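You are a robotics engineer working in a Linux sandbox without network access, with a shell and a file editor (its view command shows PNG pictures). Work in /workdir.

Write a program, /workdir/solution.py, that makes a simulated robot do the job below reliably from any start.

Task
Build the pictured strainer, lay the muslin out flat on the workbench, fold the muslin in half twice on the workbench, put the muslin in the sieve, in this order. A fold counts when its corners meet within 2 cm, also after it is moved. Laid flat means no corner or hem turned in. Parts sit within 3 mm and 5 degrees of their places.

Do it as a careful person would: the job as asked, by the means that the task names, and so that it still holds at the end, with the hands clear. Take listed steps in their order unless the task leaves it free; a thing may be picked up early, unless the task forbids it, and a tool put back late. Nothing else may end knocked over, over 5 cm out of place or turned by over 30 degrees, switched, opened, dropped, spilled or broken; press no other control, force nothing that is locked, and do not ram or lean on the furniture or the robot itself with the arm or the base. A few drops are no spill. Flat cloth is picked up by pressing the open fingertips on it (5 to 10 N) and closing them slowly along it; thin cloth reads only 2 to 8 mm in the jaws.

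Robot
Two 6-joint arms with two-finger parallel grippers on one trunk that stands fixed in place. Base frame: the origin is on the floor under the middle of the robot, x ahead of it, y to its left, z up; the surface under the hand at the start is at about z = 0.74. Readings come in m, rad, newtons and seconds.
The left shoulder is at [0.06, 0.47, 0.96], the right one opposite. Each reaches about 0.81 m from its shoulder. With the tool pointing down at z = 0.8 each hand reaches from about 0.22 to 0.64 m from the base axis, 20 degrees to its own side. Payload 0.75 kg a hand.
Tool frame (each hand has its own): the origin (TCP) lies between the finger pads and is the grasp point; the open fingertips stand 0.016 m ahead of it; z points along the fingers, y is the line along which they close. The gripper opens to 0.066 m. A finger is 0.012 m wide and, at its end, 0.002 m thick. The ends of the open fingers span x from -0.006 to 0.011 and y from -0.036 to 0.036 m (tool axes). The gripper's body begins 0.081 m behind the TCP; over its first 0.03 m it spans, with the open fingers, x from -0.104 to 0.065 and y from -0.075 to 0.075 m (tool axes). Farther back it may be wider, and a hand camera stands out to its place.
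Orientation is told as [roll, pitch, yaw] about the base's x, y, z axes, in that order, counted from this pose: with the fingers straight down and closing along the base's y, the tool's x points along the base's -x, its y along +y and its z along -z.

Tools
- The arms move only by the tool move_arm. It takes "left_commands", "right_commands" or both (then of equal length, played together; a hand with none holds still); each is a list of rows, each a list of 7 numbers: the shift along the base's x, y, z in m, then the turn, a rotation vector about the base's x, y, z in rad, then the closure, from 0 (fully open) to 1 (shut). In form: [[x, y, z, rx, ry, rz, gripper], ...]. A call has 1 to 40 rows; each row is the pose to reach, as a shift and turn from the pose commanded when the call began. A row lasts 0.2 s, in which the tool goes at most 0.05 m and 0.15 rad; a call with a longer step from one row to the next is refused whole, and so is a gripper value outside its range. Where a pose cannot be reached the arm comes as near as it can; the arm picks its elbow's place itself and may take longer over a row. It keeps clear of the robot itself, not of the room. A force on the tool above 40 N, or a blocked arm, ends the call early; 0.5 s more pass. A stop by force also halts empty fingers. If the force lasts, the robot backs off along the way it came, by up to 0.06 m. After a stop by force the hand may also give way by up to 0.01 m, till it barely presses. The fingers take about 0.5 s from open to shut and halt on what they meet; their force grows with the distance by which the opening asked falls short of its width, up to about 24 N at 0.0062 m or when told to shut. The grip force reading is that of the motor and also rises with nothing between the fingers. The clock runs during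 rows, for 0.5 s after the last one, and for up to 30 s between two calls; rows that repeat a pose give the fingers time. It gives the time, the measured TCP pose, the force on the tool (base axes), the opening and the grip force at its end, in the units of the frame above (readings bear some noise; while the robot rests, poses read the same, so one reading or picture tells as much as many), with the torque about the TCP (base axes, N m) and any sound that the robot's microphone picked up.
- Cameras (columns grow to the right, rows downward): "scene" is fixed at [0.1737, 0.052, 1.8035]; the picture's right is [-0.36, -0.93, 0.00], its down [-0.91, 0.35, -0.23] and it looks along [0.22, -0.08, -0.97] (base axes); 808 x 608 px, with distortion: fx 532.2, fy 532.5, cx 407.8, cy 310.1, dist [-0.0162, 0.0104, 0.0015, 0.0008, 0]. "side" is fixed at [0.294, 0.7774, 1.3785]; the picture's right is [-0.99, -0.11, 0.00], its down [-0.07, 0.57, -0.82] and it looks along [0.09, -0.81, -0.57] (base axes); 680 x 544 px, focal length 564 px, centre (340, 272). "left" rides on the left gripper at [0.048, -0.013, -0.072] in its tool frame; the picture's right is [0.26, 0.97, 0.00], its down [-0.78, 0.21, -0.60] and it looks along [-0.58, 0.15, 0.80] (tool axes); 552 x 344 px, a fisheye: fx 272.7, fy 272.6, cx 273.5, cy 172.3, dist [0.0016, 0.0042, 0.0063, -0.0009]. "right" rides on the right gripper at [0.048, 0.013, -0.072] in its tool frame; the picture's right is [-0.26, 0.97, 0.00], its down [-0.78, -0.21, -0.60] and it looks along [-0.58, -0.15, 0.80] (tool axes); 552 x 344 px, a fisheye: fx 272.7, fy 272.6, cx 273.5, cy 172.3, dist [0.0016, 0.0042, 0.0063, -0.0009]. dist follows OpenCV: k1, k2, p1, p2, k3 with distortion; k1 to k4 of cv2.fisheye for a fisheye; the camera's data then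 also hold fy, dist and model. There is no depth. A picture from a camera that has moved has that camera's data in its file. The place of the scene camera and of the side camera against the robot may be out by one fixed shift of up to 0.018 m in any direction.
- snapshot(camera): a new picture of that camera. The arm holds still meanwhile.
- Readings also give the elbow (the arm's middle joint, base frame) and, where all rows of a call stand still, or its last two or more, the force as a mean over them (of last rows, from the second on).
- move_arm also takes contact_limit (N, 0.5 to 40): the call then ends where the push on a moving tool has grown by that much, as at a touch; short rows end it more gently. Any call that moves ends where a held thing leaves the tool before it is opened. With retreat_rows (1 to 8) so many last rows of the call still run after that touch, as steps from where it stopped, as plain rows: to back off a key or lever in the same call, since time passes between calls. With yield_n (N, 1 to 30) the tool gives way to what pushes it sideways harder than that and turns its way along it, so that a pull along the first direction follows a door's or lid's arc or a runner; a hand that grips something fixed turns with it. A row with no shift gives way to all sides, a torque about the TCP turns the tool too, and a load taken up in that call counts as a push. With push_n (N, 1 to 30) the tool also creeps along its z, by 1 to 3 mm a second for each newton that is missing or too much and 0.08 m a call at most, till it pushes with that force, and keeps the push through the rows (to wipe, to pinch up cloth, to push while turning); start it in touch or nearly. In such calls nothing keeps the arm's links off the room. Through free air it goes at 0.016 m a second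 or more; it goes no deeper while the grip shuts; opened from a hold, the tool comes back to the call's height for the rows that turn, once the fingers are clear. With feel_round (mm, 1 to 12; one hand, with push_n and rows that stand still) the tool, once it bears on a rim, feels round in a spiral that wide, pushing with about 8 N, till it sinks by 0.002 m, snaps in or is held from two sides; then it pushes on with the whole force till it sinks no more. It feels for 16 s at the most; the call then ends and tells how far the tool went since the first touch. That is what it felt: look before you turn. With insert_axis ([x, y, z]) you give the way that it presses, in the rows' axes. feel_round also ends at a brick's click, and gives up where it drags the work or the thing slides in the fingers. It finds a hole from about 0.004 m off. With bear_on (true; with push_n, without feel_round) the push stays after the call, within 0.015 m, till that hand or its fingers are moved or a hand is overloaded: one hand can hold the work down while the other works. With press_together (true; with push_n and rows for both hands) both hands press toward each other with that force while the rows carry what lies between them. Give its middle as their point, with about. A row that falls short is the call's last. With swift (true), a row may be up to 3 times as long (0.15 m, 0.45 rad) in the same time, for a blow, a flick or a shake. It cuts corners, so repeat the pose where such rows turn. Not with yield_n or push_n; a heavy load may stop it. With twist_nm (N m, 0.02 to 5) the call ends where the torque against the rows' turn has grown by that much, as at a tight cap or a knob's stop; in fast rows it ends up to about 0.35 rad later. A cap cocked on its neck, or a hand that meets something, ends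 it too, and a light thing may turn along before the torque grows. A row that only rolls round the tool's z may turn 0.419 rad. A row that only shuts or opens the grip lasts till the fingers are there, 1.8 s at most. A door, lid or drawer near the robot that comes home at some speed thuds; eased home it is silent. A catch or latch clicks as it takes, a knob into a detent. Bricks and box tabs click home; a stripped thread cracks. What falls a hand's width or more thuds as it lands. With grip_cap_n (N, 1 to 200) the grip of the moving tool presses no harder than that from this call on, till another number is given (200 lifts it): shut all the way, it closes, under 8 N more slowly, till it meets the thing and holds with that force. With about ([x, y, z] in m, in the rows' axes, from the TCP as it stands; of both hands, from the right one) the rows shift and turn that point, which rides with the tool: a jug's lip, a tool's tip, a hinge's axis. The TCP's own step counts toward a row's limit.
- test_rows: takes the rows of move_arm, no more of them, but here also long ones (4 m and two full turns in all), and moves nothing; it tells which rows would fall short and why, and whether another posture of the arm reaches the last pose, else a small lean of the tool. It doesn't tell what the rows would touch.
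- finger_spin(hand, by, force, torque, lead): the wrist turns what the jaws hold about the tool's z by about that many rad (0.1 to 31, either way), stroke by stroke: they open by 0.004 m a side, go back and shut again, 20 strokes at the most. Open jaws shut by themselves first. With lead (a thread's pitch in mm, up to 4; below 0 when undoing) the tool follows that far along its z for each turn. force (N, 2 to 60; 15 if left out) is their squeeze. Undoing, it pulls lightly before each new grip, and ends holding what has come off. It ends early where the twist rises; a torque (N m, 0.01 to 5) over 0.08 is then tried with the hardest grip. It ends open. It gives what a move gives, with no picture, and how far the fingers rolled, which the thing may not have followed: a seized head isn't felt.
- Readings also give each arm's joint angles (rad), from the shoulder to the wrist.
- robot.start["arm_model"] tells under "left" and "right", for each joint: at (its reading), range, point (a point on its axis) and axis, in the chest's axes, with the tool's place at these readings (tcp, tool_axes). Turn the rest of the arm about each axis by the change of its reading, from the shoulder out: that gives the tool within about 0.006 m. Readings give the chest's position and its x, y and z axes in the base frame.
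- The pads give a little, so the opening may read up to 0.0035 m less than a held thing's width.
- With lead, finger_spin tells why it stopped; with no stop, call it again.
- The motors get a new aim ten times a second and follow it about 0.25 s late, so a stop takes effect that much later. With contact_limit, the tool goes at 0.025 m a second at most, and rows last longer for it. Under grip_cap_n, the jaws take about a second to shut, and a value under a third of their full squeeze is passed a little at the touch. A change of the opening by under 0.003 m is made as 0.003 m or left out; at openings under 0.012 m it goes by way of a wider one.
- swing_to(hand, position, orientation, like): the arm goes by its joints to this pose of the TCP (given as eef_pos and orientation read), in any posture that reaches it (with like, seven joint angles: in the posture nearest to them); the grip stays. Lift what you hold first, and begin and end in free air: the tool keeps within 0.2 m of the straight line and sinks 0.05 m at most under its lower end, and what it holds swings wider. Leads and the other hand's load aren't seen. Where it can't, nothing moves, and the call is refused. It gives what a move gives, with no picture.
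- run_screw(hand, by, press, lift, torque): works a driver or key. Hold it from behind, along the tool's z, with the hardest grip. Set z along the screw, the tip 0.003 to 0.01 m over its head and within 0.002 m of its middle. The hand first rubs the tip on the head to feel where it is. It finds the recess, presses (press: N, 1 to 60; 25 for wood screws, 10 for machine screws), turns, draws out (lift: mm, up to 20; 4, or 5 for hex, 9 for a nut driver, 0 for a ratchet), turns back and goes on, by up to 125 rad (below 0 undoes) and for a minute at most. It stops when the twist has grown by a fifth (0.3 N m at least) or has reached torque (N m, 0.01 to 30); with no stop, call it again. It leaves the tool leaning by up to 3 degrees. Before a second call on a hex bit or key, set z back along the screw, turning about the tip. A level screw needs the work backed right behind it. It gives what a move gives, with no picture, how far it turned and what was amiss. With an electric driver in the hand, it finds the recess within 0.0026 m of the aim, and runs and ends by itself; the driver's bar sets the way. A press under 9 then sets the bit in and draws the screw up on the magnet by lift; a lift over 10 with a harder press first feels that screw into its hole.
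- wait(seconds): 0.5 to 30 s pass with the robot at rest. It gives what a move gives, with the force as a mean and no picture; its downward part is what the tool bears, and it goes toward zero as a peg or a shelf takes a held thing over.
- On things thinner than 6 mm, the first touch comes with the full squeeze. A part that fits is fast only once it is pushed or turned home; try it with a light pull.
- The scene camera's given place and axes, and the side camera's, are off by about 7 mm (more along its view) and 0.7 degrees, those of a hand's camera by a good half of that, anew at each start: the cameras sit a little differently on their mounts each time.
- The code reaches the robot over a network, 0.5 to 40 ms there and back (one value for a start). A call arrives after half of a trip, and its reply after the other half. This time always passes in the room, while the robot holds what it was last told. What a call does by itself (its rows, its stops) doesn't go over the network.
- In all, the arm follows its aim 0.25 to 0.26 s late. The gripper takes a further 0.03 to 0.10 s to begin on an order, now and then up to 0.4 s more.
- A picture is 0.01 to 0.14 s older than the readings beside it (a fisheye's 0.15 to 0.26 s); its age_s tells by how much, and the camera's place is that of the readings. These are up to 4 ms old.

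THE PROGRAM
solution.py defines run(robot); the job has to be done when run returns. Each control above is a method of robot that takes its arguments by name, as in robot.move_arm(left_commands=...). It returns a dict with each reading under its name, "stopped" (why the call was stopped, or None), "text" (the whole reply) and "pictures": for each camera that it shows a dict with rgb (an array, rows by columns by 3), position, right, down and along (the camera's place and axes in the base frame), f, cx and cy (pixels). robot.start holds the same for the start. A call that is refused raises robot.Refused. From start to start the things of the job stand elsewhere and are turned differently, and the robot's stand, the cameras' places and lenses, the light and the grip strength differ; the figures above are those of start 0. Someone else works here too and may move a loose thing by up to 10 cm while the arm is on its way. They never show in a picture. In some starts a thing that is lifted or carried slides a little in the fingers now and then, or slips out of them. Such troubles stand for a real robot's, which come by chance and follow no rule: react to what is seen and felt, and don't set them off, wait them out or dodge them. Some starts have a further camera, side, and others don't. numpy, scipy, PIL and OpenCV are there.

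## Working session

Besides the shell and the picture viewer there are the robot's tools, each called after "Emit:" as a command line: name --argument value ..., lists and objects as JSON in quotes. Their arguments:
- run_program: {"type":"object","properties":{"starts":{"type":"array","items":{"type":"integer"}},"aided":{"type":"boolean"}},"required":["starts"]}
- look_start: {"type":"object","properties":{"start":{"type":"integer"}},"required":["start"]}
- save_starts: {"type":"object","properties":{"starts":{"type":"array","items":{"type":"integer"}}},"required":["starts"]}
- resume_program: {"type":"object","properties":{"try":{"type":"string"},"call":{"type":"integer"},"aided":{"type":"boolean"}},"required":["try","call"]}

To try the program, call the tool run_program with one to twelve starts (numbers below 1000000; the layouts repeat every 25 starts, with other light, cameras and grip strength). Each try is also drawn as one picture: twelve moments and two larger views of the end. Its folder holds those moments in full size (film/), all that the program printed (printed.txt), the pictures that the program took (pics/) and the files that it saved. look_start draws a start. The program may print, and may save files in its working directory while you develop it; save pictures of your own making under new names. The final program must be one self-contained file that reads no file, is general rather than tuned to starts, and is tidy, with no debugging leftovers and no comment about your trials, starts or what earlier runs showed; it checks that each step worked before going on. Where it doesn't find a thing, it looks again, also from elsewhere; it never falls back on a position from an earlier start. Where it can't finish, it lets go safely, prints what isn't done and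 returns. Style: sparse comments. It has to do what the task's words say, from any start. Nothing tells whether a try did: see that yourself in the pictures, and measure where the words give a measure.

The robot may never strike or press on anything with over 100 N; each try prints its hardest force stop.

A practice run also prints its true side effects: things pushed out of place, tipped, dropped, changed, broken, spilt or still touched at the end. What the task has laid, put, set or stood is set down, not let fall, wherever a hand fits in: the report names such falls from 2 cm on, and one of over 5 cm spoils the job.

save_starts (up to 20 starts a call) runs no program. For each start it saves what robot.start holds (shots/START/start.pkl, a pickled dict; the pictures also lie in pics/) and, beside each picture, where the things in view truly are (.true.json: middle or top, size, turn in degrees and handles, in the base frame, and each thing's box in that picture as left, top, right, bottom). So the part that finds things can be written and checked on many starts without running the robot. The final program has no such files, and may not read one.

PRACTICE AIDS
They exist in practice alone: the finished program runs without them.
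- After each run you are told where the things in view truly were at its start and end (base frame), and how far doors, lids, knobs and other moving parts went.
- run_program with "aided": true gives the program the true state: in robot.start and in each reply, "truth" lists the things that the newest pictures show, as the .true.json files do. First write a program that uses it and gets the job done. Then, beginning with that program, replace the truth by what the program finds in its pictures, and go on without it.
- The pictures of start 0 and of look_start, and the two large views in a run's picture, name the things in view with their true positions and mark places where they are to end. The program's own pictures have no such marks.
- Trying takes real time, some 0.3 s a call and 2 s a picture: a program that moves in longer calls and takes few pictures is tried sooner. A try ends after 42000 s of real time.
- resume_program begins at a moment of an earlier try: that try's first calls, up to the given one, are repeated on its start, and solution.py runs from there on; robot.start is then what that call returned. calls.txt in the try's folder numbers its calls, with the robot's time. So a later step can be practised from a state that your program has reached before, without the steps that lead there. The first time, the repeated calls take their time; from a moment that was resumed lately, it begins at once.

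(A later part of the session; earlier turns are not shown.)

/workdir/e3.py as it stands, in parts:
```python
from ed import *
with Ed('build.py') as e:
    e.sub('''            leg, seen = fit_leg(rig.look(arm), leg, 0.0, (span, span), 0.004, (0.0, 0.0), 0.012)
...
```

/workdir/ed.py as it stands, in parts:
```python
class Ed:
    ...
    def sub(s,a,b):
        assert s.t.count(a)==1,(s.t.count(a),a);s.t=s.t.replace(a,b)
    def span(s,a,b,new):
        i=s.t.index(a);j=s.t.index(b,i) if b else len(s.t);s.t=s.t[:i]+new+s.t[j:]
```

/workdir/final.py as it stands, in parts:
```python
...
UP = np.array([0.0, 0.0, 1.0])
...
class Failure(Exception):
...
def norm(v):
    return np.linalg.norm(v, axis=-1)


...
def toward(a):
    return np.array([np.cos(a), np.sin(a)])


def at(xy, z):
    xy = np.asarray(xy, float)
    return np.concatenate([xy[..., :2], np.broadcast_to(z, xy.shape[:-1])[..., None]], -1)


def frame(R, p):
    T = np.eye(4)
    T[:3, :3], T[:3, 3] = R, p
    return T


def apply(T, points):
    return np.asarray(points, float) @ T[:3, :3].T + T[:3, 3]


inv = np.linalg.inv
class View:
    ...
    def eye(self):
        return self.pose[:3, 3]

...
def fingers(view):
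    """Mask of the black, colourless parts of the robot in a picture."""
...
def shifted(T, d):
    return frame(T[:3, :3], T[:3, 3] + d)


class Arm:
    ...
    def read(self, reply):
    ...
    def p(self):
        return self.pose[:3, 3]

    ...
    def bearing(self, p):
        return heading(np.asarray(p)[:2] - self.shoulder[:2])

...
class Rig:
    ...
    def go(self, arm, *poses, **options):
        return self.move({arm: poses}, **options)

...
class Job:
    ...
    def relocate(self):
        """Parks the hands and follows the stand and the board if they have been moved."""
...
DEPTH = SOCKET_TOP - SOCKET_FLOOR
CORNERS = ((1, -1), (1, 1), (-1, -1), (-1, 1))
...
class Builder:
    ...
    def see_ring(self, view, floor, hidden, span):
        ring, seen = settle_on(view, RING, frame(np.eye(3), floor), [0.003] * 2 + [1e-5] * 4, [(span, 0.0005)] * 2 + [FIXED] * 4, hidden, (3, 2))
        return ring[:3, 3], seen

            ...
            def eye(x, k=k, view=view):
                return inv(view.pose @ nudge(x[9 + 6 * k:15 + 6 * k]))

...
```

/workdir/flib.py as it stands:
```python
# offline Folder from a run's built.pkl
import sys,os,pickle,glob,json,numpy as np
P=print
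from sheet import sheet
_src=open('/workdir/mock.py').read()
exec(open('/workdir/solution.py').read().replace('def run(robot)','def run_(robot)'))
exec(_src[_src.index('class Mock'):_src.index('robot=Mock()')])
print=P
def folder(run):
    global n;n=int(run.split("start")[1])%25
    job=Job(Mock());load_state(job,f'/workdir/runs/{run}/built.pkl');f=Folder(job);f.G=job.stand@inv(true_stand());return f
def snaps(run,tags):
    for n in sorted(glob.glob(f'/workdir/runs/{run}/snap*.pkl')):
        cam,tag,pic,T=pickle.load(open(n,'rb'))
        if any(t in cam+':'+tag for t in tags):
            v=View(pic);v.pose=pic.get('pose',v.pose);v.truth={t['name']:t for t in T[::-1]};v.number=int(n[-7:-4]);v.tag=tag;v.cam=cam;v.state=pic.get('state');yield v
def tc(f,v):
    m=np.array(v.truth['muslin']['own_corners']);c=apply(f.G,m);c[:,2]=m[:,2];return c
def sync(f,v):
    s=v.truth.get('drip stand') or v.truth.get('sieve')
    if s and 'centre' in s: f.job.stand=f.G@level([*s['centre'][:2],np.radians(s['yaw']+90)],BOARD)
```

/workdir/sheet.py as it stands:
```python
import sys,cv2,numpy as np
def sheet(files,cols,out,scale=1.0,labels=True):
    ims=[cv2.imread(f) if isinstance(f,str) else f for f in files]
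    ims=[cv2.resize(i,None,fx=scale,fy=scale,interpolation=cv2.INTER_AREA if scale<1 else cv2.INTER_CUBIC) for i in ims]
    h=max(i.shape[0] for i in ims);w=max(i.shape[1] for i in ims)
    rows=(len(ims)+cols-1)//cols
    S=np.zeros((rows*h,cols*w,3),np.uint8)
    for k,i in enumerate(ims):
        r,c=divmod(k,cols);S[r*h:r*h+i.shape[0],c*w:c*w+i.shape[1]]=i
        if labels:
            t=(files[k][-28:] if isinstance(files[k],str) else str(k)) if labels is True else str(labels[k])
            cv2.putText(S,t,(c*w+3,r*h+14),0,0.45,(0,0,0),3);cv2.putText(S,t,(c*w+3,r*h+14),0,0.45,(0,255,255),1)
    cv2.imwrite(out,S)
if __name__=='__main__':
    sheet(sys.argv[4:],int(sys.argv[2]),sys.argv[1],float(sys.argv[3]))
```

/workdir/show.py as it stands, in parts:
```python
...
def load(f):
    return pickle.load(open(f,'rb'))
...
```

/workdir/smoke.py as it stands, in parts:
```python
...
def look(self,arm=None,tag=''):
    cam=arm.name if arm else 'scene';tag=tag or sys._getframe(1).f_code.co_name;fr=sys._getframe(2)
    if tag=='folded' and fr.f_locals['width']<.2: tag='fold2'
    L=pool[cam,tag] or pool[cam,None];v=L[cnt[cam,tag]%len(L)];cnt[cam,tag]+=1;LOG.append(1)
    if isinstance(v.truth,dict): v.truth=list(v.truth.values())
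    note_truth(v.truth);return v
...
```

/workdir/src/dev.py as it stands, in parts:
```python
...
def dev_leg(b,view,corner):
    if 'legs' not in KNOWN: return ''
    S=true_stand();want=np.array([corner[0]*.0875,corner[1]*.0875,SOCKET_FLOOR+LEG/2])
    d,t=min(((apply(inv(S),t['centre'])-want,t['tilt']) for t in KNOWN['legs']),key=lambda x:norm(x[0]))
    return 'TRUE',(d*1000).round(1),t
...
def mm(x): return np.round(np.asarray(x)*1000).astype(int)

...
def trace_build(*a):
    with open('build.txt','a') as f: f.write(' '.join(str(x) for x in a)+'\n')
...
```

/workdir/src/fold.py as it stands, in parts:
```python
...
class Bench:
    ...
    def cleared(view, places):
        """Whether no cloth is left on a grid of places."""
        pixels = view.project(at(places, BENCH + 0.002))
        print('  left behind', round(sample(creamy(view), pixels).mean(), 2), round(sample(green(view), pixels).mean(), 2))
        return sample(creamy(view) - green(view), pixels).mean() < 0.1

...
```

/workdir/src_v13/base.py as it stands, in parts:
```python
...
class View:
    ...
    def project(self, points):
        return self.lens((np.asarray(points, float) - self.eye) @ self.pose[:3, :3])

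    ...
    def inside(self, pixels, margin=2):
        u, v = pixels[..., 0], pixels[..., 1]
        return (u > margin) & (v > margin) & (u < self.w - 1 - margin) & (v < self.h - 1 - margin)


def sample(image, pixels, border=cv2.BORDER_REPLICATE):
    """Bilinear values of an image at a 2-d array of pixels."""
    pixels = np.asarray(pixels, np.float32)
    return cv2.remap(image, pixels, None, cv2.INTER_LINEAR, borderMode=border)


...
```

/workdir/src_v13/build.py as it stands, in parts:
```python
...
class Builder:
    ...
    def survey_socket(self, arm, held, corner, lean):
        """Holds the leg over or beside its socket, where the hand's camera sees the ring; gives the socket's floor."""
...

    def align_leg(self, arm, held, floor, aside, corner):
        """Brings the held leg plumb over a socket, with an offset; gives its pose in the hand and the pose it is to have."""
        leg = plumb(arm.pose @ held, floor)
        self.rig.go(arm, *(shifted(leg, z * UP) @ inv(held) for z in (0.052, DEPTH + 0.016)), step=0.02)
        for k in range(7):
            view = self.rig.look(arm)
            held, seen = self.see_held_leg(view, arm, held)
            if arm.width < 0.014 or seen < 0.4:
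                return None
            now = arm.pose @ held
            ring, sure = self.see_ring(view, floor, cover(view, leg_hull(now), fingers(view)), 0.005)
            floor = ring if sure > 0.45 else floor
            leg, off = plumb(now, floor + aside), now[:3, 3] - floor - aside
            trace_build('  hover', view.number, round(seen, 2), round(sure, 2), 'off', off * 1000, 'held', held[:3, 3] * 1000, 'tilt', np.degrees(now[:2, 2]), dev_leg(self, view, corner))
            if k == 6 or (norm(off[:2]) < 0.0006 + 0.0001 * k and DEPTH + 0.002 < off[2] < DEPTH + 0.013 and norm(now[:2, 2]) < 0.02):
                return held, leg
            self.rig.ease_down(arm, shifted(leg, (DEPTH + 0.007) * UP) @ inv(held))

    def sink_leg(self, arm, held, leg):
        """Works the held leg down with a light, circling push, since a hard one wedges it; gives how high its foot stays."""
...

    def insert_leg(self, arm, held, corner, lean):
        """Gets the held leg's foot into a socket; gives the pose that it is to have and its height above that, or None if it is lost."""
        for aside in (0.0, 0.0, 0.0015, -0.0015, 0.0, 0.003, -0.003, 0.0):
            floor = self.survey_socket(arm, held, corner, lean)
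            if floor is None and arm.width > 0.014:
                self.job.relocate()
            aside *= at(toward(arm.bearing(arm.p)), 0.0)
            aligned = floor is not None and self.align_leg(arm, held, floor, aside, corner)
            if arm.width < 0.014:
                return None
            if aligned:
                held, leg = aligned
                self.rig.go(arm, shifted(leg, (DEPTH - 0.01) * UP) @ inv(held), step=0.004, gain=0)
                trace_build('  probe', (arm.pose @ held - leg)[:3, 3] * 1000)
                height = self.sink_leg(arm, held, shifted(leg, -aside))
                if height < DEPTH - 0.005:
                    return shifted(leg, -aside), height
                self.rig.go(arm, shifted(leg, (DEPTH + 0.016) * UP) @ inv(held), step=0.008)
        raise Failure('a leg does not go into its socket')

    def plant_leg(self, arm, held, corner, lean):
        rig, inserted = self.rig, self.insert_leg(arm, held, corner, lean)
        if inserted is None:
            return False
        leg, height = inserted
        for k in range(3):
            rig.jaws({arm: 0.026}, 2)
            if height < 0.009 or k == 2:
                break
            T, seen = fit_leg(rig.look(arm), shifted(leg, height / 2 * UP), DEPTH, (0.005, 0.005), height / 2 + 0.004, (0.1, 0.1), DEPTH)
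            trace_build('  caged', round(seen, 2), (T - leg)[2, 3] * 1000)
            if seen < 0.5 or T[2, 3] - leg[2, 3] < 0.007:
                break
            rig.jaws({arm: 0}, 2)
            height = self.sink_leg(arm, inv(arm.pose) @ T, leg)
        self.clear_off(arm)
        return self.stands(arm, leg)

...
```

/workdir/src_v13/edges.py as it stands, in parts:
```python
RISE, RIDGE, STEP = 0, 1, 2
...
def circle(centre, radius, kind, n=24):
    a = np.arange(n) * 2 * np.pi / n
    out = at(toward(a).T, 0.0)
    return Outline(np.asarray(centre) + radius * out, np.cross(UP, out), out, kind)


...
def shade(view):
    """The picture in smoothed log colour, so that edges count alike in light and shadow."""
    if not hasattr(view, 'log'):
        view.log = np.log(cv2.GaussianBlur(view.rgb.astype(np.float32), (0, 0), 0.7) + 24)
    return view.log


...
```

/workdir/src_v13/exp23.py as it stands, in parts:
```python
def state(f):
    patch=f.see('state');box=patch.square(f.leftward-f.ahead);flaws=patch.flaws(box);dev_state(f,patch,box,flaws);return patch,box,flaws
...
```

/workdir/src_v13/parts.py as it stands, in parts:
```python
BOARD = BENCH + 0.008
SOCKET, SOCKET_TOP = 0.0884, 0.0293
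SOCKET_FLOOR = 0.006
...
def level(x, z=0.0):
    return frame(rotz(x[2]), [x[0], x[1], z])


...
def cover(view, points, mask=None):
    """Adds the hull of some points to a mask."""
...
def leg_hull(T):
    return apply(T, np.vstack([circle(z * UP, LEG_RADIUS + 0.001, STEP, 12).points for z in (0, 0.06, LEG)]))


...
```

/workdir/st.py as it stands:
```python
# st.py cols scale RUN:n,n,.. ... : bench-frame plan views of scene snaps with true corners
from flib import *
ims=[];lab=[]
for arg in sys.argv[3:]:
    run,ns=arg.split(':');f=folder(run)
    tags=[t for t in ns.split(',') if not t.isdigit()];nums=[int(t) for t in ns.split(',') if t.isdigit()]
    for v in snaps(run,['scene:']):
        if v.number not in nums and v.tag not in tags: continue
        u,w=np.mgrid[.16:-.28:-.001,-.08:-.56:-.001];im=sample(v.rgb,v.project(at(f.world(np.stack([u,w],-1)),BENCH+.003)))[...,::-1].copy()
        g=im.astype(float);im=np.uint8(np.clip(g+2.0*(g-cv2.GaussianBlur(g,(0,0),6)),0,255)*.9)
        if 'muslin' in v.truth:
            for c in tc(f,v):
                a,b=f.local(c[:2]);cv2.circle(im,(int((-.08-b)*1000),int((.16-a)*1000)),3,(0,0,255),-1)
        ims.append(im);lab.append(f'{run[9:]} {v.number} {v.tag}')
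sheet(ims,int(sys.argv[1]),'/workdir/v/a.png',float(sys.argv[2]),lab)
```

View /workdir/v/a.png

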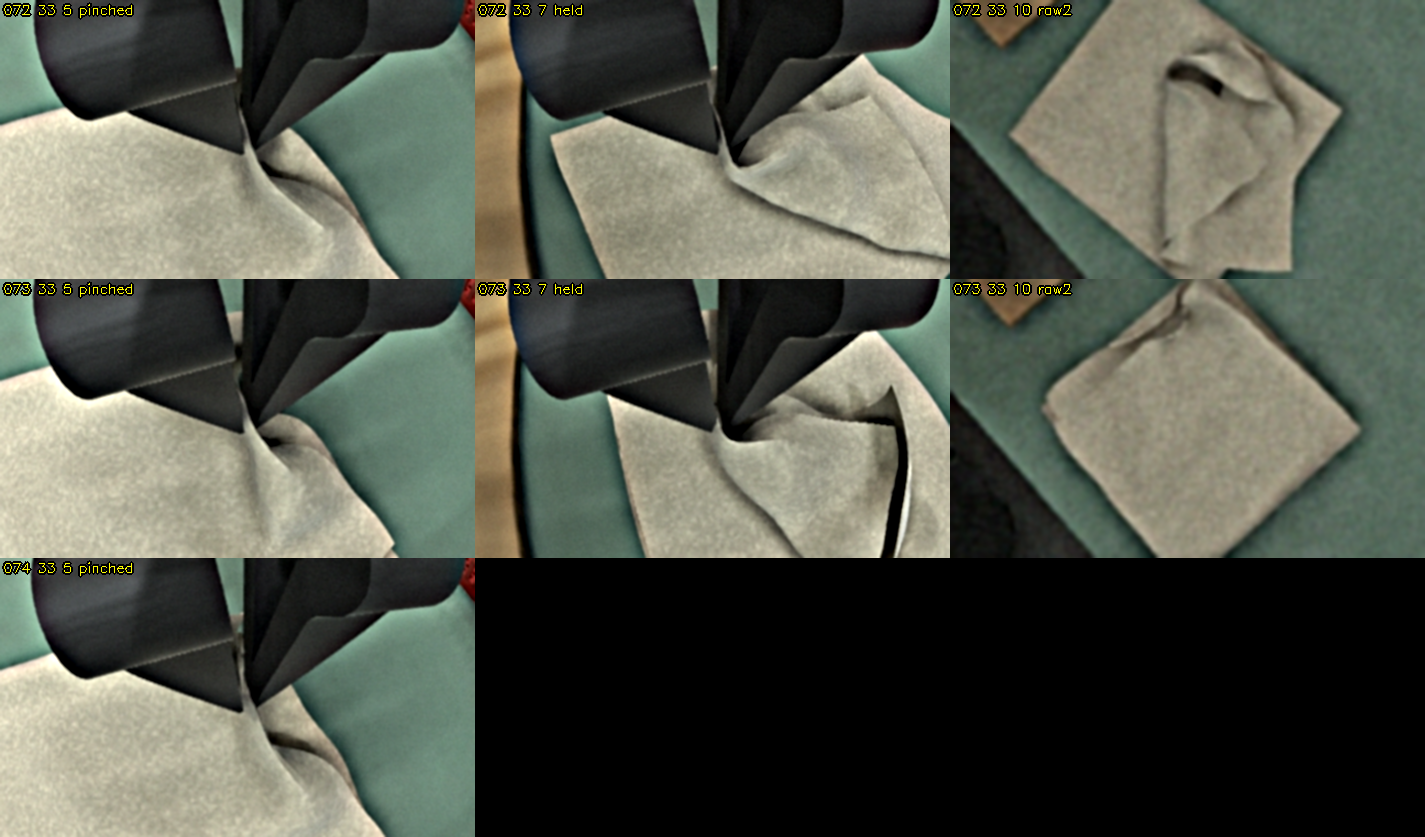

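```bash
cd /workdir && sed -n 101,131p src/parts.py; cp runs/067_start38/state.pkl runs/067_start38/built.pkl; cat > t6.py <<'E'
from flib import *
for run,nums in (('067_start38',(36,67,86,96)),('067_start33',(65,)),('066_start41',(38,)),('063_start34',(60,)),('057_start42',(57,)),('057_start34',(57,)),('046_start1',(48,)),('031_start14',(57,64,69))):
    try: f=folder(run)
    except Exception as e: print(run,e);continue
    b=Builder(f.job)
    V={v.number:v for v in snaps(run,[':']) if any(0<=k-v.number<=4 for k in nums)}
    if not V: print(run,'no snaps');continue
    for k in nums:
        h,a,c=V[k-3],V[k-2],V[k-1]
        if not c.state: print(run,'nostate');continue
        cam=c.cam;Pa,Pc=a.state[cam]['pose'],c.state[cam]['pose']
        s=c.truth.get('drip stand');S=f.G@level([*a.truth['drip stand']['centre'][:2],np.radians(a.truth['drip stand']['yaw']+90)],BOARD)
        floor=min((apply(S,[x*SOCKET,y*SOCKET,SOCKET_FLOOR]) for x,y in CORNERS),key=lambda p:norm(p[:2]-Pa[:2,3]))
        leg=frame(np.eye(3),floor+(DEPTH+.016)*UP);hid=cover(c,leg_hull(leg),fingers(c))
        d=Pc[:3,3]-Pa[:3,3]
        print(run,k,a.tag,c.tag,mm(d),[round(b.see_ring(c,floor+t*d,hid,0.005)[1],2) for t in (0,.5,.75,1)],s and (s.get('tilt'),s['centre'][2]))
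E
python3 t6.py; python3 st.py 2 1.3 067_start38:33 067_start38:34 067_start38:35 067_start38:36
```

```text
def cover(view, points, mask=None):
    """Adds the hull of some points to a mask."""
    mask = np.zeros((view.h, view.w), np.uint8) if mask is None else mask
    hull = cv2.convexHull(np.clip(view.project(points), -3000, 3000).astype(np.int32))
    cv2.fillConvexPoly(mask, hull, 1)
    cv2.polylines(mask, [hull], True, 1, 5)
    return mask


def leg_hull(T):
    return apply(T, np.vstack([circle(z * UP, LEG_RADIUS + 0.001, STEP, 12).points for z in (0, 0.06, LEG)]))


def settle_on(view, outline, T, sigma, grid, hidden=None, reaches=(4, 3, 2)):
    """Pose of an outline near T, and the share of its edges in view that agree. The search starts from a grid of nudges."""
    axes = [np.arange(-span, span + 1e-9, step) for span, step in grid]
    x = np.stack(np.meshgrid(*axes), -1).reshape(-1, 6)
    poses = np.tile(np.eye(4), (len(x), 1, 1))
    poses[:, :3, :3], poses[:, :3, 3] = rot(x[:, 3:]), x[:, :3]
    base = inv(view.pose) @ T
    best = x[np.argmax(sweep(view, base @ poses, outline[::2], hidden))]
    x, _, found = refine([(view, outline, hidden, lambda x: base @ nudge(x))], best, sigma, reaches)
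    px, _, visible = trace(view, base @ nudge(x), outline)
    if hidden is not None:
        visible &= sample(hidden, px[None])[0] == 0
    return T @ nudge(x), len(found[0][0]) / max(visible.sum(), 0.25 * len(outline))


STAND_EDGES, BOARD_EDGES = stand_outline(), board_outline()


067_start38 36 sink_leg survey_socket [-3  1 14] [np.float64(0.62), np.float64(0.38), np.float64(0.54), np.float64(0.68)] (4, 0.78)
067_start38 67 sink_leg survey_socket [-5  2 20] [0.04, 0.21, 0.17, 0.25] (0, 0.771)
067_start38 86 sink_leg survey_socket [-7  1 17] [np.float64(0.78), np.float64(0.58), np.float64(0.51), np.float64(0.5)] (0, 0.771)
067_start38 96 sink_leg survey_socket [-5  0 12] [np.float64(0.71), np.float64(0.54), np.float64(0.61), np.float64(0.6)] (0, 0.771)
067_start33 65 sink_leg survey_socket [ 0  0 33] [np.float64(0.81), np.float64(0.49), np.float64(0.45), np.float64(0.48)] (0, 0.771)
066_start41 38 sink_leg survey_socket [-3  2 14] [np.float64(0.84), np.float64(0.76), np.float64(0.71), np.float64(0.68)] (0, 0.771)
063_start34 60 sink_leg survey_socket [ 0  0 37] [np.float64(0.81), np.float64(0.55), np.float64(0.27), np.float64(0.25)] (0, 0.771)
057_start42 57 sink_leg survey_socket [ 1 -1 37] [np.float64(0.78), np.float64(0.55), np.float64(0.37), np.float64(0.27)] (0, 0.771)
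057_start34 57 sink_leg survey_socket [ 0  1 36] [np.float64(0.71), np.float64(0.52), np.float64(0.38), np.float64(0.42)] (0, 0.771)
046_start1 48 sink_leg survey_socket [-2 -1 18] [np.float64(0.81), np.float64(0.51), np.float64(0.45), np.float64(0.44)] (0, 0.771)
031_start14 57 sink_leg survey_socket [-2  2 25] [np.float64(0.82), np.float64(0.59), np.float64(0.48), np.float64(0.29)] (0, 0.771)
031_start14 64 sink_leg survey_socket [-4  3 21] [np.float64(0.69), np.float64(0.52), np.float64(0.41), np.float64(0.4)] (0, 0.771)
031_start14 69 sink_leg survey_socket [-4  2 20] [np.float64(0.81), np.float64(0.58), np.float64(0.47), np.float64(0.43)] (0, 0.771)Traceback (most recent call last):
  File "/workdir/st.py", line 15, in <module>
    sheet(ims,int(sys.argv[1]),'/workdir/v/a.png',float(sys.argv[2]),lab)
    ~~~~~^^^^^^^^^^^^^^^^^^^^^^^^^^^^^^^^^^^^^^^^^^^^^^^^^^^^^^^^^^^^^^^^
  File "/workdir/sheet.py", line 5, in sheet
    h=max(i.shape[0] for i in ims);w=max(i.shape[1] for i in ims)
ValueError: max() iterable argument is empty
```

View /workdir/v/a.png

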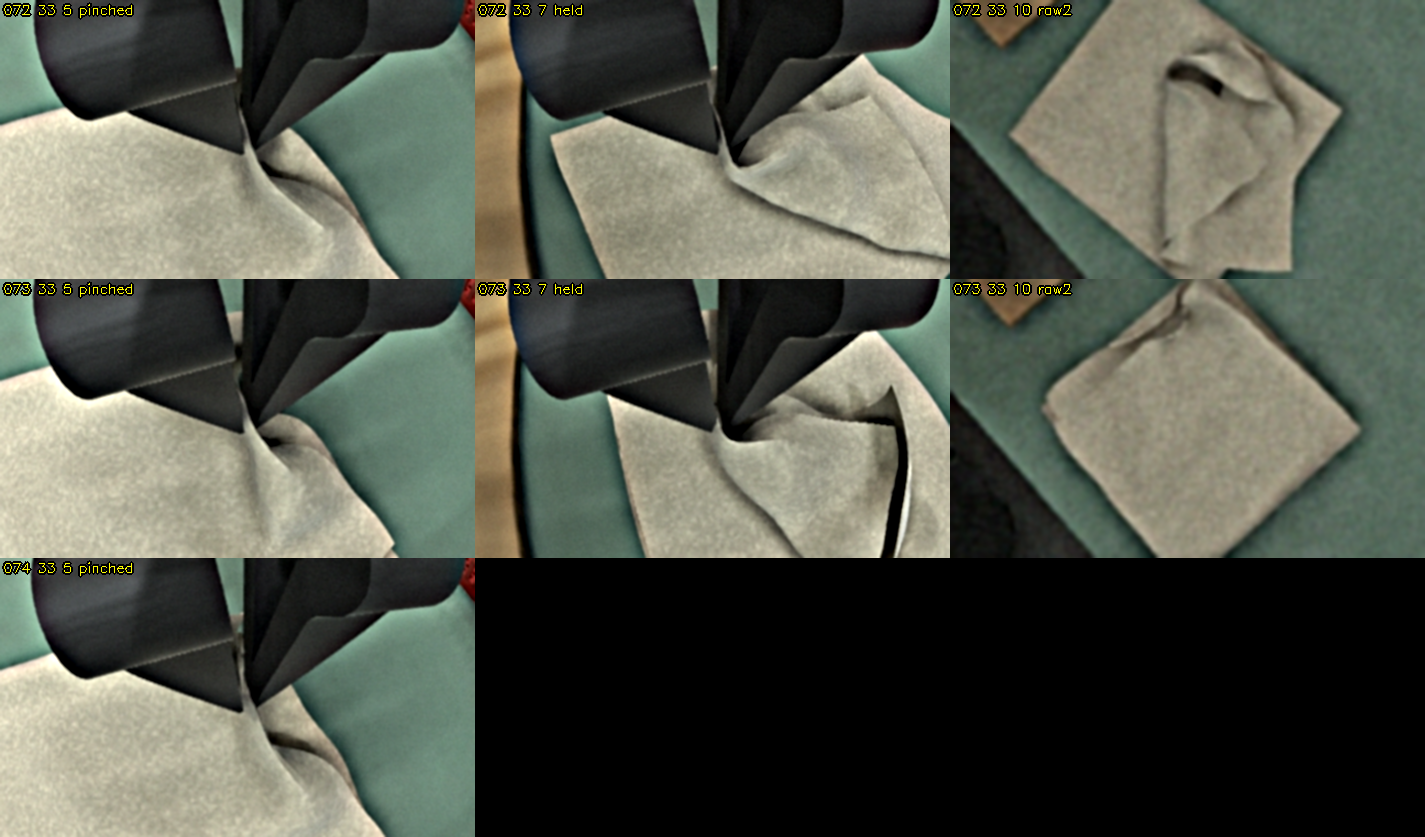

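```bash
cd /workdir && python3 - <<'E'
s=open('t6.py').read()
s=s[:s.index("        print(run,k,a.tag")]+'''        pts=floor+np.vstack([circle(DEPTH*UP,r,STEP,48).points for r in np.arange(0.012,0.03,0.001)])
        px=a.project(pts);hid=cover(a,leg_hull(frame(np.eye(3),floor+DEPTH*UP)),fingers(a))
        px2=c.project(pts)
        ok=(sample(hid,px[None])[0]==0)&(sample(hid,px2[None])[0]==0)&a.inside(px)&a.inside(px2)
        g=lambda v,p:sample(shade(v),p[ok][None])[0]
        print(run,k,mm(d),ok.sum(),[round(float(np.abs(g(a,px)-g(c,p)).mean()),3) for p in (px2,px)])
'''
open('t6.py','w').write(s)
E
python3 t6.py; sed -n 49,55p src/edges.py; grep -n "def inside" -A3 src/base.py
```

```text
067_start38 36 [-3  1 14] 546 [0.101, 0.082]
067_start38 67 [-5  2 20] 36 [0.053, 0.05]
067_start38 86 [-7  1 17] 286 [0.228, 0.233]
067_start38 96 [-5  0 12] 338 [0.145, 0.173]
067_start33 65 [ 0  0 33] 458 [0.124, 0.199]
066_start41 38 [-3  2 14] 538 [0.129, 0.133]
063_start34 60 [ 0  0 37] 488 [0.172, 0.241]
057_start42 57 [ 1 -1 37] 579 [0.226, 0.234]
057_start34 57 [ 0  1 36] 450 [0.214, 0.275]
046_start1 48 [-2 -1 18] 562 [0.151, 0.185]
031_start14 57 [-2  2 25] 563 [0.077, 0.18]
031_start14 64 [-4  3 21] 556 [0.122, 0.154]
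031_start14 69 [-4  2 20] 558 [0.131, 0.141]
def shade(view):
    """The picture in smoothed log colour, so that edges count alike in light and shadow."""
    if not hasattr(view, 'log'):
        view.log = np.log(cv2.GaussianBlur(view.rgb.astype(np.float32), (0, 0), 0.7) + 24)
    return view.log


133:    def inside(self, pixels, margin=2):
134-        u, v = pixels[..., 0], pixels[..., 1]
135-        return (u > margin) & (v > margin) & (u < self.w - 1 - margin) & (v < self.h - 1 - margin)
136-
```

```bash
cd /workdir && cat > pv.py <<'E'
# pv.py cols scale RUN:n,n,...
import sys,pickle
from sheet import sheet
ims=[];lab=[]
for a in sys.argv[3:]:
    run,ns=a.split(':')
    for n in ns.split(','):
        cam,tag,pic,T=pickle.load(open(f'/workdir/runs/{run}/snap{int(n):03d}.pkl','rb'));ims.append(pic['rgb']);lab.append(f'{run[:3]} {run[9:]} {n} {tag}')
sheet(ims,int(sys.argv[1]),'/workdir/v/a.png',float(sys.argv[2]),lab)
E
python3 pv.py 3 0.85 067_start38:33,34,35 066_start41:35,36,37
```

```text
(no output)
```

View /workdir/v/a.png

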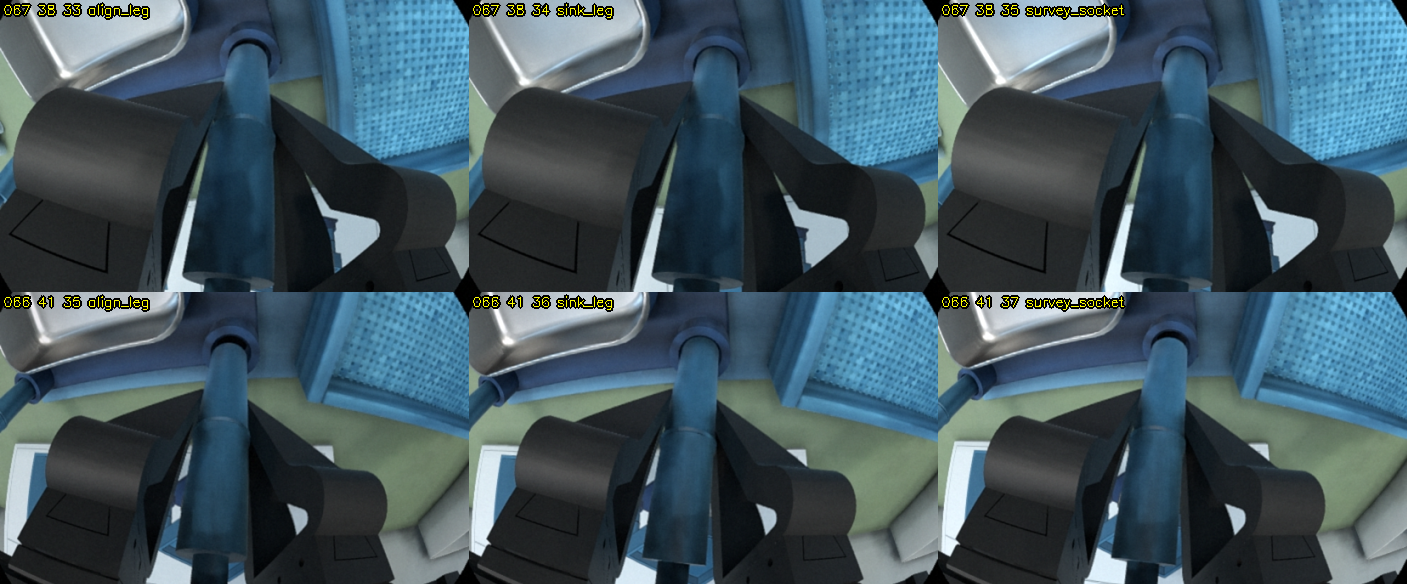

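```bash
cd /workdir && python3 - <<'E'
s=open('t6.py').read()
s=s[:s.index("        pts=floor+")]+'''        c=V[k];Pc=c.state[cam]['pose'];M=Pc@inv(Pa);fl=apply(M,floor)
        hid=cover(c,leg_hull(frame(np.eye(3),fl+DEPTH*UP)),fingers(c))
        print(run,k,mm(fl-floor),[round(float(b.see_ring(c,p,hid,0.005)[1]),2) for p in (floor,fl)])
'''
open('t6.py','w').write(s)
E
python3 t6.py
```

```text
067_start38 36 [11 28 32] [0.31, 0.84]
067_start38 67 [ 9 32 29] [0.56, 0.41]
067_start38 86 [-20  27  26] [0.84, 0.0]
067_start38 96 [-20  27  22] [0.93, 0.08]
067_start33 65 [  6 -18  48] [0.84, 0.51]
066_start41 38 [ 4 30 27] [0.95, 0.35]
063_start34 60 [ -2 -28  48] [0.74, 0.21]
057_start42 57 [20 -4 49] [0.97, 0.25]
057_start34 57 [ -5 -27  49] [0.79, 0.32]
046_start1 48 [ 17 -21  33] [0.81, 0.38]
031_start14 57 [  7 -16  36] [0.78, 0.31]
031_start14 64 [14 15 36] [0.95, 0.24]
031_start14 69 [ 9 18 31] [0.94, 0.28]
```

```bash
cd /workdir && cat ed.py | head -20; python3 - <<'E'
from ed import *
with Ed('build.py') as e:
    e.span("    def insert_leg(", "    def plant_leg(", '''    def wedged(self, arm, held, floor):
        """Whether the socket hangs on the held leg, with its floor at this place in the hand."""
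        view = self.rig.look(arm)
        return self.see_ring(view, apply(arm.pose, floor), cover(view, leg_hull(arm.pose @ held), fingers(view)), 0.005)[1] > 0.65

    def insert_leg(self, arm, held, corner, lean):
        """Gets the held leg's foot into a socket; gives the pose that it is to have and its height above that, or None if it is lost."""
        leg = lowest = None
        for aside in (0.0, 0.0, 0.0015, -0.0015, 0.0, 0.003, -0.003, 0.0):
            floor = self.survey_socket(arm, held, corner, lean)
            if leg is not None and self.wedged(arm, held, (inv(lowest) @ leg)[:3, 3]):
                self.rig.go(arm, shifted(lowest, 0.015 * UP), lowest, step=0.008, gain=0)
                return leg, DEPTH - 0.01
            if floor is None and arm.width > 0.014:
                self.job.relocate()
            aside *= at(toward(arm.bearing(arm.p)), 0.0)
            aligned = floor is not None and self.align_leg(arm, held, floor, aside)
            if arm.width < 0.014:
                return None
            if aligned:
                held, leg = aligned[0], shifted(aligned[1], -aside)
                self.rig.go(arm, shifted(leg, aside + (DEPTH - 0.01) * UP) @ inv(held), step=0.004, gain=0)
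                trace_build('  probe', (arm.pose @ held - leg)[:3, 3] * 1000)
                height, lowest = self.sink_leg(arm, held, leg), arm.pose
                if height < DEPTH - 0.005:
                    return leg, height
                self.rig.go(arm, shifted(leg, aside + (DEPTH + 0.016) * UP) @ inv(held), step=0.008)
        raise Failure('a leg does not go into its socket')

''')
    e.sub("def align_leg(self, arm, held, floor, aside, corner):","def align_leg(self, arm, held, floor, aside):")
    e.sub("dev_leg(self, view, corner))\n            if k == 6","dev_leg(self, view, CORNERS[len(self.planted)]))\n            if k == 6")
E
grep -n "def plant_leg" -B3 src/build.py; cat src/cloth.py
```

```text
class Ed:
    def __init__(s,name): s.name='/workdir/src/'+name;s.t=open(s.name).read()
    def __enter__(s): return s
    def __exit__(s,e,*a):
        if not e: open(s.name,'w').write(s.t)
    def sub(s,a,b):
        assert s.t.count(a)==1,(s.t.count(a),a);s.t=s.t.replace(a,b)
    def span(s,a,b,new):
        i=s.t.index(a);j=s.t.index(b,i) if b else len(s.t);s.t=s.t[:i]+new+s.t[j:]
227-                self.rig.go(arm, shifted(leg, aside + (DEPTH + 0.016) * UP) @ inv(held), step=0.008)
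228-        raise Failure('a leg does not go into its socket')
229-
230:    def plant_leg(self, arm, held, corner, lean):


SIDE = 0.272


def cross(a, b):
    return a[..., 0] * b[..., 1] - a[..., 1] * b[..., 0]


def turned(v, a):
    return v @ spin(2, a)[:2, :2].T


def line_through(points):
    fit = cv2.fitLine(np.float32(points * 1000), cv2.DIST_L1, 0, 0.01, 0.01).ravel().astype(float)
    return fit[2:] / 1000, fit[:2]


def meeting(first, second):
    (p, d), (q, e) = first, second
    return p + d * cross(q - p, e) / (cross(d, e) or 1e-9)


def creamy(view):
    """How much each pixel looks like the muslin rather than the bench, the wood or the robot."""
    a, b, light = tints(view).transpose(2, 0, 1)
    return ramp(a, 0.04, 0.18) * ramp(a - 0.5 * b, 0.44, 0.36) * ramp(light - 3 * b, -1.1, -0.7)


def green(view):
    return ramp(tints(view)[..., 0], 0.13, 0.07)


def largest(mask):
    labels, n = ndimage.label(cv2.morphologyEx(mask.astype(np.uint8), cv2.MORPH_OPEN, np.ones((3, 3), np.uint8)))
    return ndimage.binary_fill_holes(labels == 1 + np.argmax(np.bincount(labels.ravel())[1:])) if n else None


class Corner:
    """A point of a silhouette, the direction into the cloth, the outline's turn there, and the slant at which to pinch it."""

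    def __init__(self, p, inward, turn=np.pi / 2, slant=0.0):
        self.p, self.inward, self.turn, self.slant = p, inward, turn, slant

    def slanted(self, slant):
        return Corner(self.p, self.inward, self.turn, slant)


class Patch:
    """The muslin's silhouette, as an anticlockwise line of points a millimetre apart; free marks those beside bare bench."""

    def __init__(self, plan, mask, bare):
        self.plan, self.mask, self.bare, self.area = plan, np.float32(mask), np.float32(bare * ~mask), mask.sum() * plan.step ** 2
        self.middle = plan.world(np.argwhere(mask).mean(0)[::-1])
        rim = max(cv2.findContours(mask.astype(np.uint8), cv2.RETR_EXTERNAL, cv2.CHAIN_APPROX_NONE)[0], key=len)[:, 0]
        rim = ndimage.gaussian_filter1d(plan.world(rim), 1.5, axis=0, mode='wrap')
        rim = rim if cross(rim, np.roll(rim, -1, 0)).sum() > 0 else rim[::-1]
        rim = np.vstack([rim, rim[:1]])
        run = np.r_[0, np.cumsum(norm(np.diff(rim, axis=0)))]
        self.rim = np.stack([np.interp(np.arange(0, run[-1], 0.001), run, rim[:, k]) for k in (0, 1)], -1)
        self.along = unit(np.roll(self.rim, -4, 0) - np.roll(self.rim, 4, 0))
        outside = self.rim + 0.005 * self.along[:, ::-1] * [1, -1]
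        self.free = sample(self.bare, plan.cell(outside)[None], cv2.BORDER_CONSTANT)[0] > 0.5

    def corners(self, n=15, least=0.5):
        back, ahead = np.roll(self.rim, n, 0) - self.rim, np.roll(self.rim, -n, 0) - self.rim
        turn = np.arctan2(cross(-back, ahead), np.sum(-back * ahead, -1))
        peaks = np.flatnonzero((turn == ndimage.maximum_filter1d(turn, 2 * n - 5, mode='wrap')) & (turn > least))
        return [Corner(self.rim[i], unit(unit(back[i]) + unit(ahead[i])), turn[i]) for i in peaks]

    def edge(self, a, b, reach, trim=0.15):
        """The points of the outline that run along the middle of a line."""
        way = unit(b - a)
        share = (self.rim - a) @ way / norm(b - a)
        return self.rim[self.free & (np.abs(share - 0.5) < 0.5 - trim) & (np.abs(cross(way, self.rim - a)) < reach) & (self.along @ way > 0.8)]

    def quad(self, first):
        """Where the four sides would meet if they ran on straight, anticlockwise from the corner that lies furthest one way."""
        box = cv2.boxPoints(cv2.minAreaRect(np.float32(self.rim * 1000))).astype(float) / 1000
        box = box if cross(box[1] - box[0], box[2] - box[1]) > 0 else box[::-1]
        box, lines = np.roll(box, -np.argmax(box @ first), 0), []
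        for a, b in zip(box, np.roll(box, -1, 0)):
            points = self.edge(a, b, 0.05)
            lines.append(line_through(points if len(points) > 30 else np.array([a, b])))
        return np.array([meeting(lines[k], lines[k - 1]) for k in range(4)])

    def square(self, first):
        """The square that the cloth would fill if it lay flat, anticlockwise from the corner that lies furthest one way."""
        rim, out = self.rim[::3], self.along[::3, ::-1] * [1, -1]

        def place(axis):
            s = rim @ axis
            ends = s.min() + SIDE / 2, s.max() - SIDE / 2
            middles = np.arange(min(ends) - 0.02, max(ends) + 0.02, 0.002)
            beyond = np.abs(s - middles[:, None]) - SIDE / 2
            score = np.sum((np.abs(out @ axis) > 0.97) * (1 - 0.2 * out @ first) * np.exp(-(beyond / 0.004) ** 2) - (beyond > 0.007), 1)
            return score.max(), middles[np.argmax(score)] * axis

        angles = np.radians(np.arange(180))
        scores, middles = zip(*map(place, toward(angles).T))
        k = np.argmax(np.add(scores[:90], scores[90:]))
        middle, axes = middles[k] + middles[k + 90], SIDE / 2 * toward(angles[[k, k + 90]]).T

        def shape(x):
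            return np.array([[1 + x[3], x[5] + x[2]], [x[5] - x[2], 1 + x[4]]]) @ axes

        def beyond(x):
            return (np.abs((rim - middle - x[:2]) @ inv(shape(x))).max(1) - 1) * SIDE / 2

        x, _ = solve(beyond, np.zeros(6), [0.01, 0.01, 0.05, 0.01, 0.01, 0.006], np.full(len(rim), 8e3), 0.005)
        box = middle + x[:2] + np.array([[1, 1], [-1, 1], [-1, -1], [1, -1]]) @ shape(x)
        return np.roll(box, -np.argmax(box @ first), 0)

    def align(self, box, reach, turn=1e-4, sides=(0, 1, 2, 3)):
        """A box moved so that some of its sides lie on the outline."""
        rows, misses, middle = [np.zeros(3)], [0.0], box.mean(0)
        for k in sides:
            points, normal = self.edge(box[k], box[k - 3], reach, 0.07), turned(unit(box[k - 3] - box[k]), np.pi / 2)
            rows += [[*normal, cross(p - middle, normal)] for p in points]
            misses += list((points - box[k]) @ normal)
        x, rows = np.zeros(3), np.array(rows)
        for scale in (reach, 0.005):
            x, _ = solve(lambda x: rows @ x - misses, x, [reach / 2, reach / 2, turn], np.full(len(rows), 2e4), scale)
        return middle + x[:2] + turned(box - middle, x[2])

    def flaws(self, box, reach=SIDE / 2):
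        """For each corner of a box, the side of a square as large as what the cloth lacks or has too much near it."""
        cells = np.stack(np.meshgrid(*[np.arange(-0.02, reach, 0.001)] * 2), -1)
        depth, out = cells.min(-1), []
        for k, p in enumerate(box):
            sides = box[[k - 1, k - 3]] - p
            filled, bare = (sample(layer, self.plan.cell(p + cells @ unit(sides))) for layer in (self.mask, self.bare))
            wrong = bare * (depth > 0.003 + 0.02 * cells.max(-1)) + filled * (depth < -0.005)
            out.append(0.001 * np.sqrt(np.sum(wrong * np.all(cells < norm(sides) / 2, -1))))
        return np.array(out)

    def tip(self, p, inward):
        """The outermost point of the outline along a line through p."""
        return Corner(self.rim[np.argmin((self.rim - p) @ inward + 0.7 * np.abs(cross(inward, self.rim - p)))], inward)

    def tips(self, quad):
        return [self.tip(p, unit(unit(quad[k - 1] - p) + unit(quad[k - 3] - p))) for k, p in enumerate(quad)]

    def bluntness(self, corner):
        """How far a corner stays short of where the hems on either side of it would meet."""
        around = np.roll(self.rim, -np.argmin(norm(self.rim - corner.p)), 0)
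        return (corner.p - meeting(line_through(around[18:50]), line_through(around[-50:-18]))) @ corner.inward

    def confirm(self, corner, reach):
        """A corner from another picture, as this one has it if it shows it well."""
        seen = self.tip(corner.p, corner.inward)
        around = np.argmin(norm(self.rim - seen.p)) + np.arange(-5, 6)
        clear = norm(seen.p - corner.p) < reach and self.free[around % len(self.free)].mean() > 0.7
        return Corner(seen.p, corner.inward, corner.turn, corner.slant) if clear else corner
```

```bash
cd /workdir && for d in runs/06[0-9]_* runs/07*; do grep -h -B1 "left behind" $d/log.txt 2>/dev/null | tr -s ' ' | sed -E 's/ t[0-9]+ s.*//; s/left behind//; s/pinch //' | tr '\n' ' ' | sed "s|^|${d#runs/}|; s/_start/_/; s/$/;/" ; done; echo; cat st.py | head -16
```

```text
060_35 B0 r2.9   0.0 1.0 ;061_38 B0 r3.1   0.0 1.0 ;062_43 B0 r2.7   0.07 0.29 ;063_25 B0 r2.7   0.0 0.15 ;063_26 B0 r5.3   0.01 0.0 ;063_34 B0 r1.9   0.09 0.06 ;063_37 B0 r4.3   0.02 0.76 ;066_25 B0 r3.0   0.0 0.32 --  scooped 2.7 [-8 3 3] [ 9 4 -15] [ 19 2 -16] [ 16 -2 -16] # 132   0.0 1.0 ;066_28 B0 r2.0   0.0 1.0 --  scooped 2.5 [ 13 1 -16] [-2 -4 -4] [ 0 -3 -33] [14 -9 2] # 146   0.0 1.0 ;066_30 B0 r8.6   0.0 0.8 --  scooped 2.6 [ 5 0 12] [20 2 -5] [ 19 -3 -17] [ 21 -7 -18] # 118   0.0 1.0 ;066_31 B0 r2.1   0.0 1.0 --  scooped 2.7 [30 19 -7] [ 8 5 -21] [ 16 2 -25] [ 21 -1 -30] # 143   0.0 1.0 ;066_35 B0 r5.0   0.0 1.0 --  scooped 2.9 [ 9 3 -12] [ 5 1 -3] [ 19 0 -24] [ 15 -3 -24] # 130   0.0 1.0 ;066_38 B0 r1.9   0.0 1.0 --  scooped 10.9 [ 1 12 11] [15 6 3] [18 7 -5] [ 10 -5 -23] # 126   0.9 0.0 --  scooped 2.5 [-6 16 21] [6 1 5] [11 2 -3] [ 2 -1 -25] # 135   0.98 0.02 --  scooped 2.8 [-8 1 24] [ 4 5 16] [17 7 10] [ 22 -4 -15] # 144   0.86 0.14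 ;066_43 B0 r2.9   0.07 0.51 --  scooped 3.9 [6 1 1] [18 0 -2] [ 13 5 -14] [15 -1 -9] # 127   0.0 1.0 ;066_46 B0 r2.1   0.04 0.23 --  scooped 3.9 [4 5 4] [17 9 5] [ 9 2 -18] [1 2 0] # 129   0.97 0.03 --  scooped 2.4 [ 4 2 -2] [15 2 -5] [ 7 3 -25] [-3 2 -9] # 140   0.0 1.0 ;067_25 B0 r2.2   0.0 0.51 --  scooped 3.5 [ -5 1 -13] [ 6 1 -12] [ 3 0 -15] [ 4 -3 -23] # 129   0.0 1.0 ;067_26 B0 r2.2   0.01 0.0 --  scooped 2.5 [ 4 6 -29] [ -4 3 -39] [ 4 4 -25] [-31 3 -25] # 138   0.0 0.72 ;067_28 B0 r2.0   0.0 1.0 --  scooped 2.7 [-16 -2 -28] [-17 -3 -30] [-30 2 -36] [-10 -5 -22] # 122   0.0 0.86 ;067_29 B0 r2.0   0.01 0.05 --  scooped 6.8 [ -1 6 -34] [ 11 -1 -34] [ 2 1 -45] [ 5 -1 -33] # 127   0.04 0.97 ;067_31 B0 r1.9   0.01 0.99 --  STOP 637.3 scoop<pick_up<work<_run_code in row 2 (left hand): the arm was blocked (h   0.08 0.5 ;067_32 B0 r5.2   0.0 0.11 --  scooped 3.0 [ 12 -2 -20] [ 11 -2 -26] [ 7 -4 -27] [ 1 -6 -27] # 132   0.0 1.0 ;067_33 B0 r2.2   0.04 0.41 --  scooped 1.9 [ -4 -1 -26] [ -5 -5 -28] [-22 -2 -34] [ -4 -38 31] # 136   0.0 0.64 ;067_41 B0 r9.3   0.0 0.66 --  scooped 3.9 [ -8 3 -36] [ 0 1 -33] [-12 -2 -25] [ 3 -1 -14] # 133   0.04 0.49 ;067_46 B0 r2.1   0.04 0.37 --  scooped 1.8 [-14 1 -19] [ 4 -1 -15] [ -6 1 -30] [ 3 -2 -10] # 121   1.0 0.0 --  scooped 2.4 [ -6 0 -16] [ 7 -1 -13] [ 1 -2 -27] [ 7 -2 -7] # 128   0.0 1.0 ;068_33 B0 r2.2   0.03 0.45 ;069_33 B0 r1.9   0.01 0.78 ;070_33 B0 r2.5   0.05 0.31 ;071_33 B0 r2.2   0.02 0.51 ;072_33 B0 r1.5   0.06 0.13 ;073_33 B0 r1.9   0.04 0.3 ;
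# st.py cols scale RUN:n,n,.. ... : bench-frame plan views of scene snaps with true corners
from flib import *
ims=[];lab=[]
for arg in sys.argv[3:]:
    run,ns=arg.split(':');f=folder(run)
    tags=[t for t in ns.split(',') if not t.isdigit()];nums=[int(t) for t in ns.split(',') if t.isdigit()]
    for v in snaps(run,['scene:']):
        if v.number not in nums and v.tag not in tags: continue
        u,w=np.mgrid[.16:-.28:-.001,-.08:-.56:-.001];im=sample(v.rgb,v.project(at(f.world(np.stack([u,w],-1)),BENCH+.003)))[...,::-1].copy()
        g=im.astype(float);im=np.uint8(np.clip(g+2.0*(g-cv2.GaussianBlur(g,(0,0),6)),0,255)*.9)
        if 'muslin' in v.truth:
            for c in tc(f,v):
                a,b=f.local(c[:2]);cv2.circle(im,(int((-.08-b)*1000),int((.16-a)*1000)),3,(0,0,255),-1)
        ims.append(im);lab.append(f'{run[9:]} {v.number} {v.tag}')
sheet(ims,int(sys.argv[1]),'/workdir/v/a.png',float(sys.argv[2]),lab)
```

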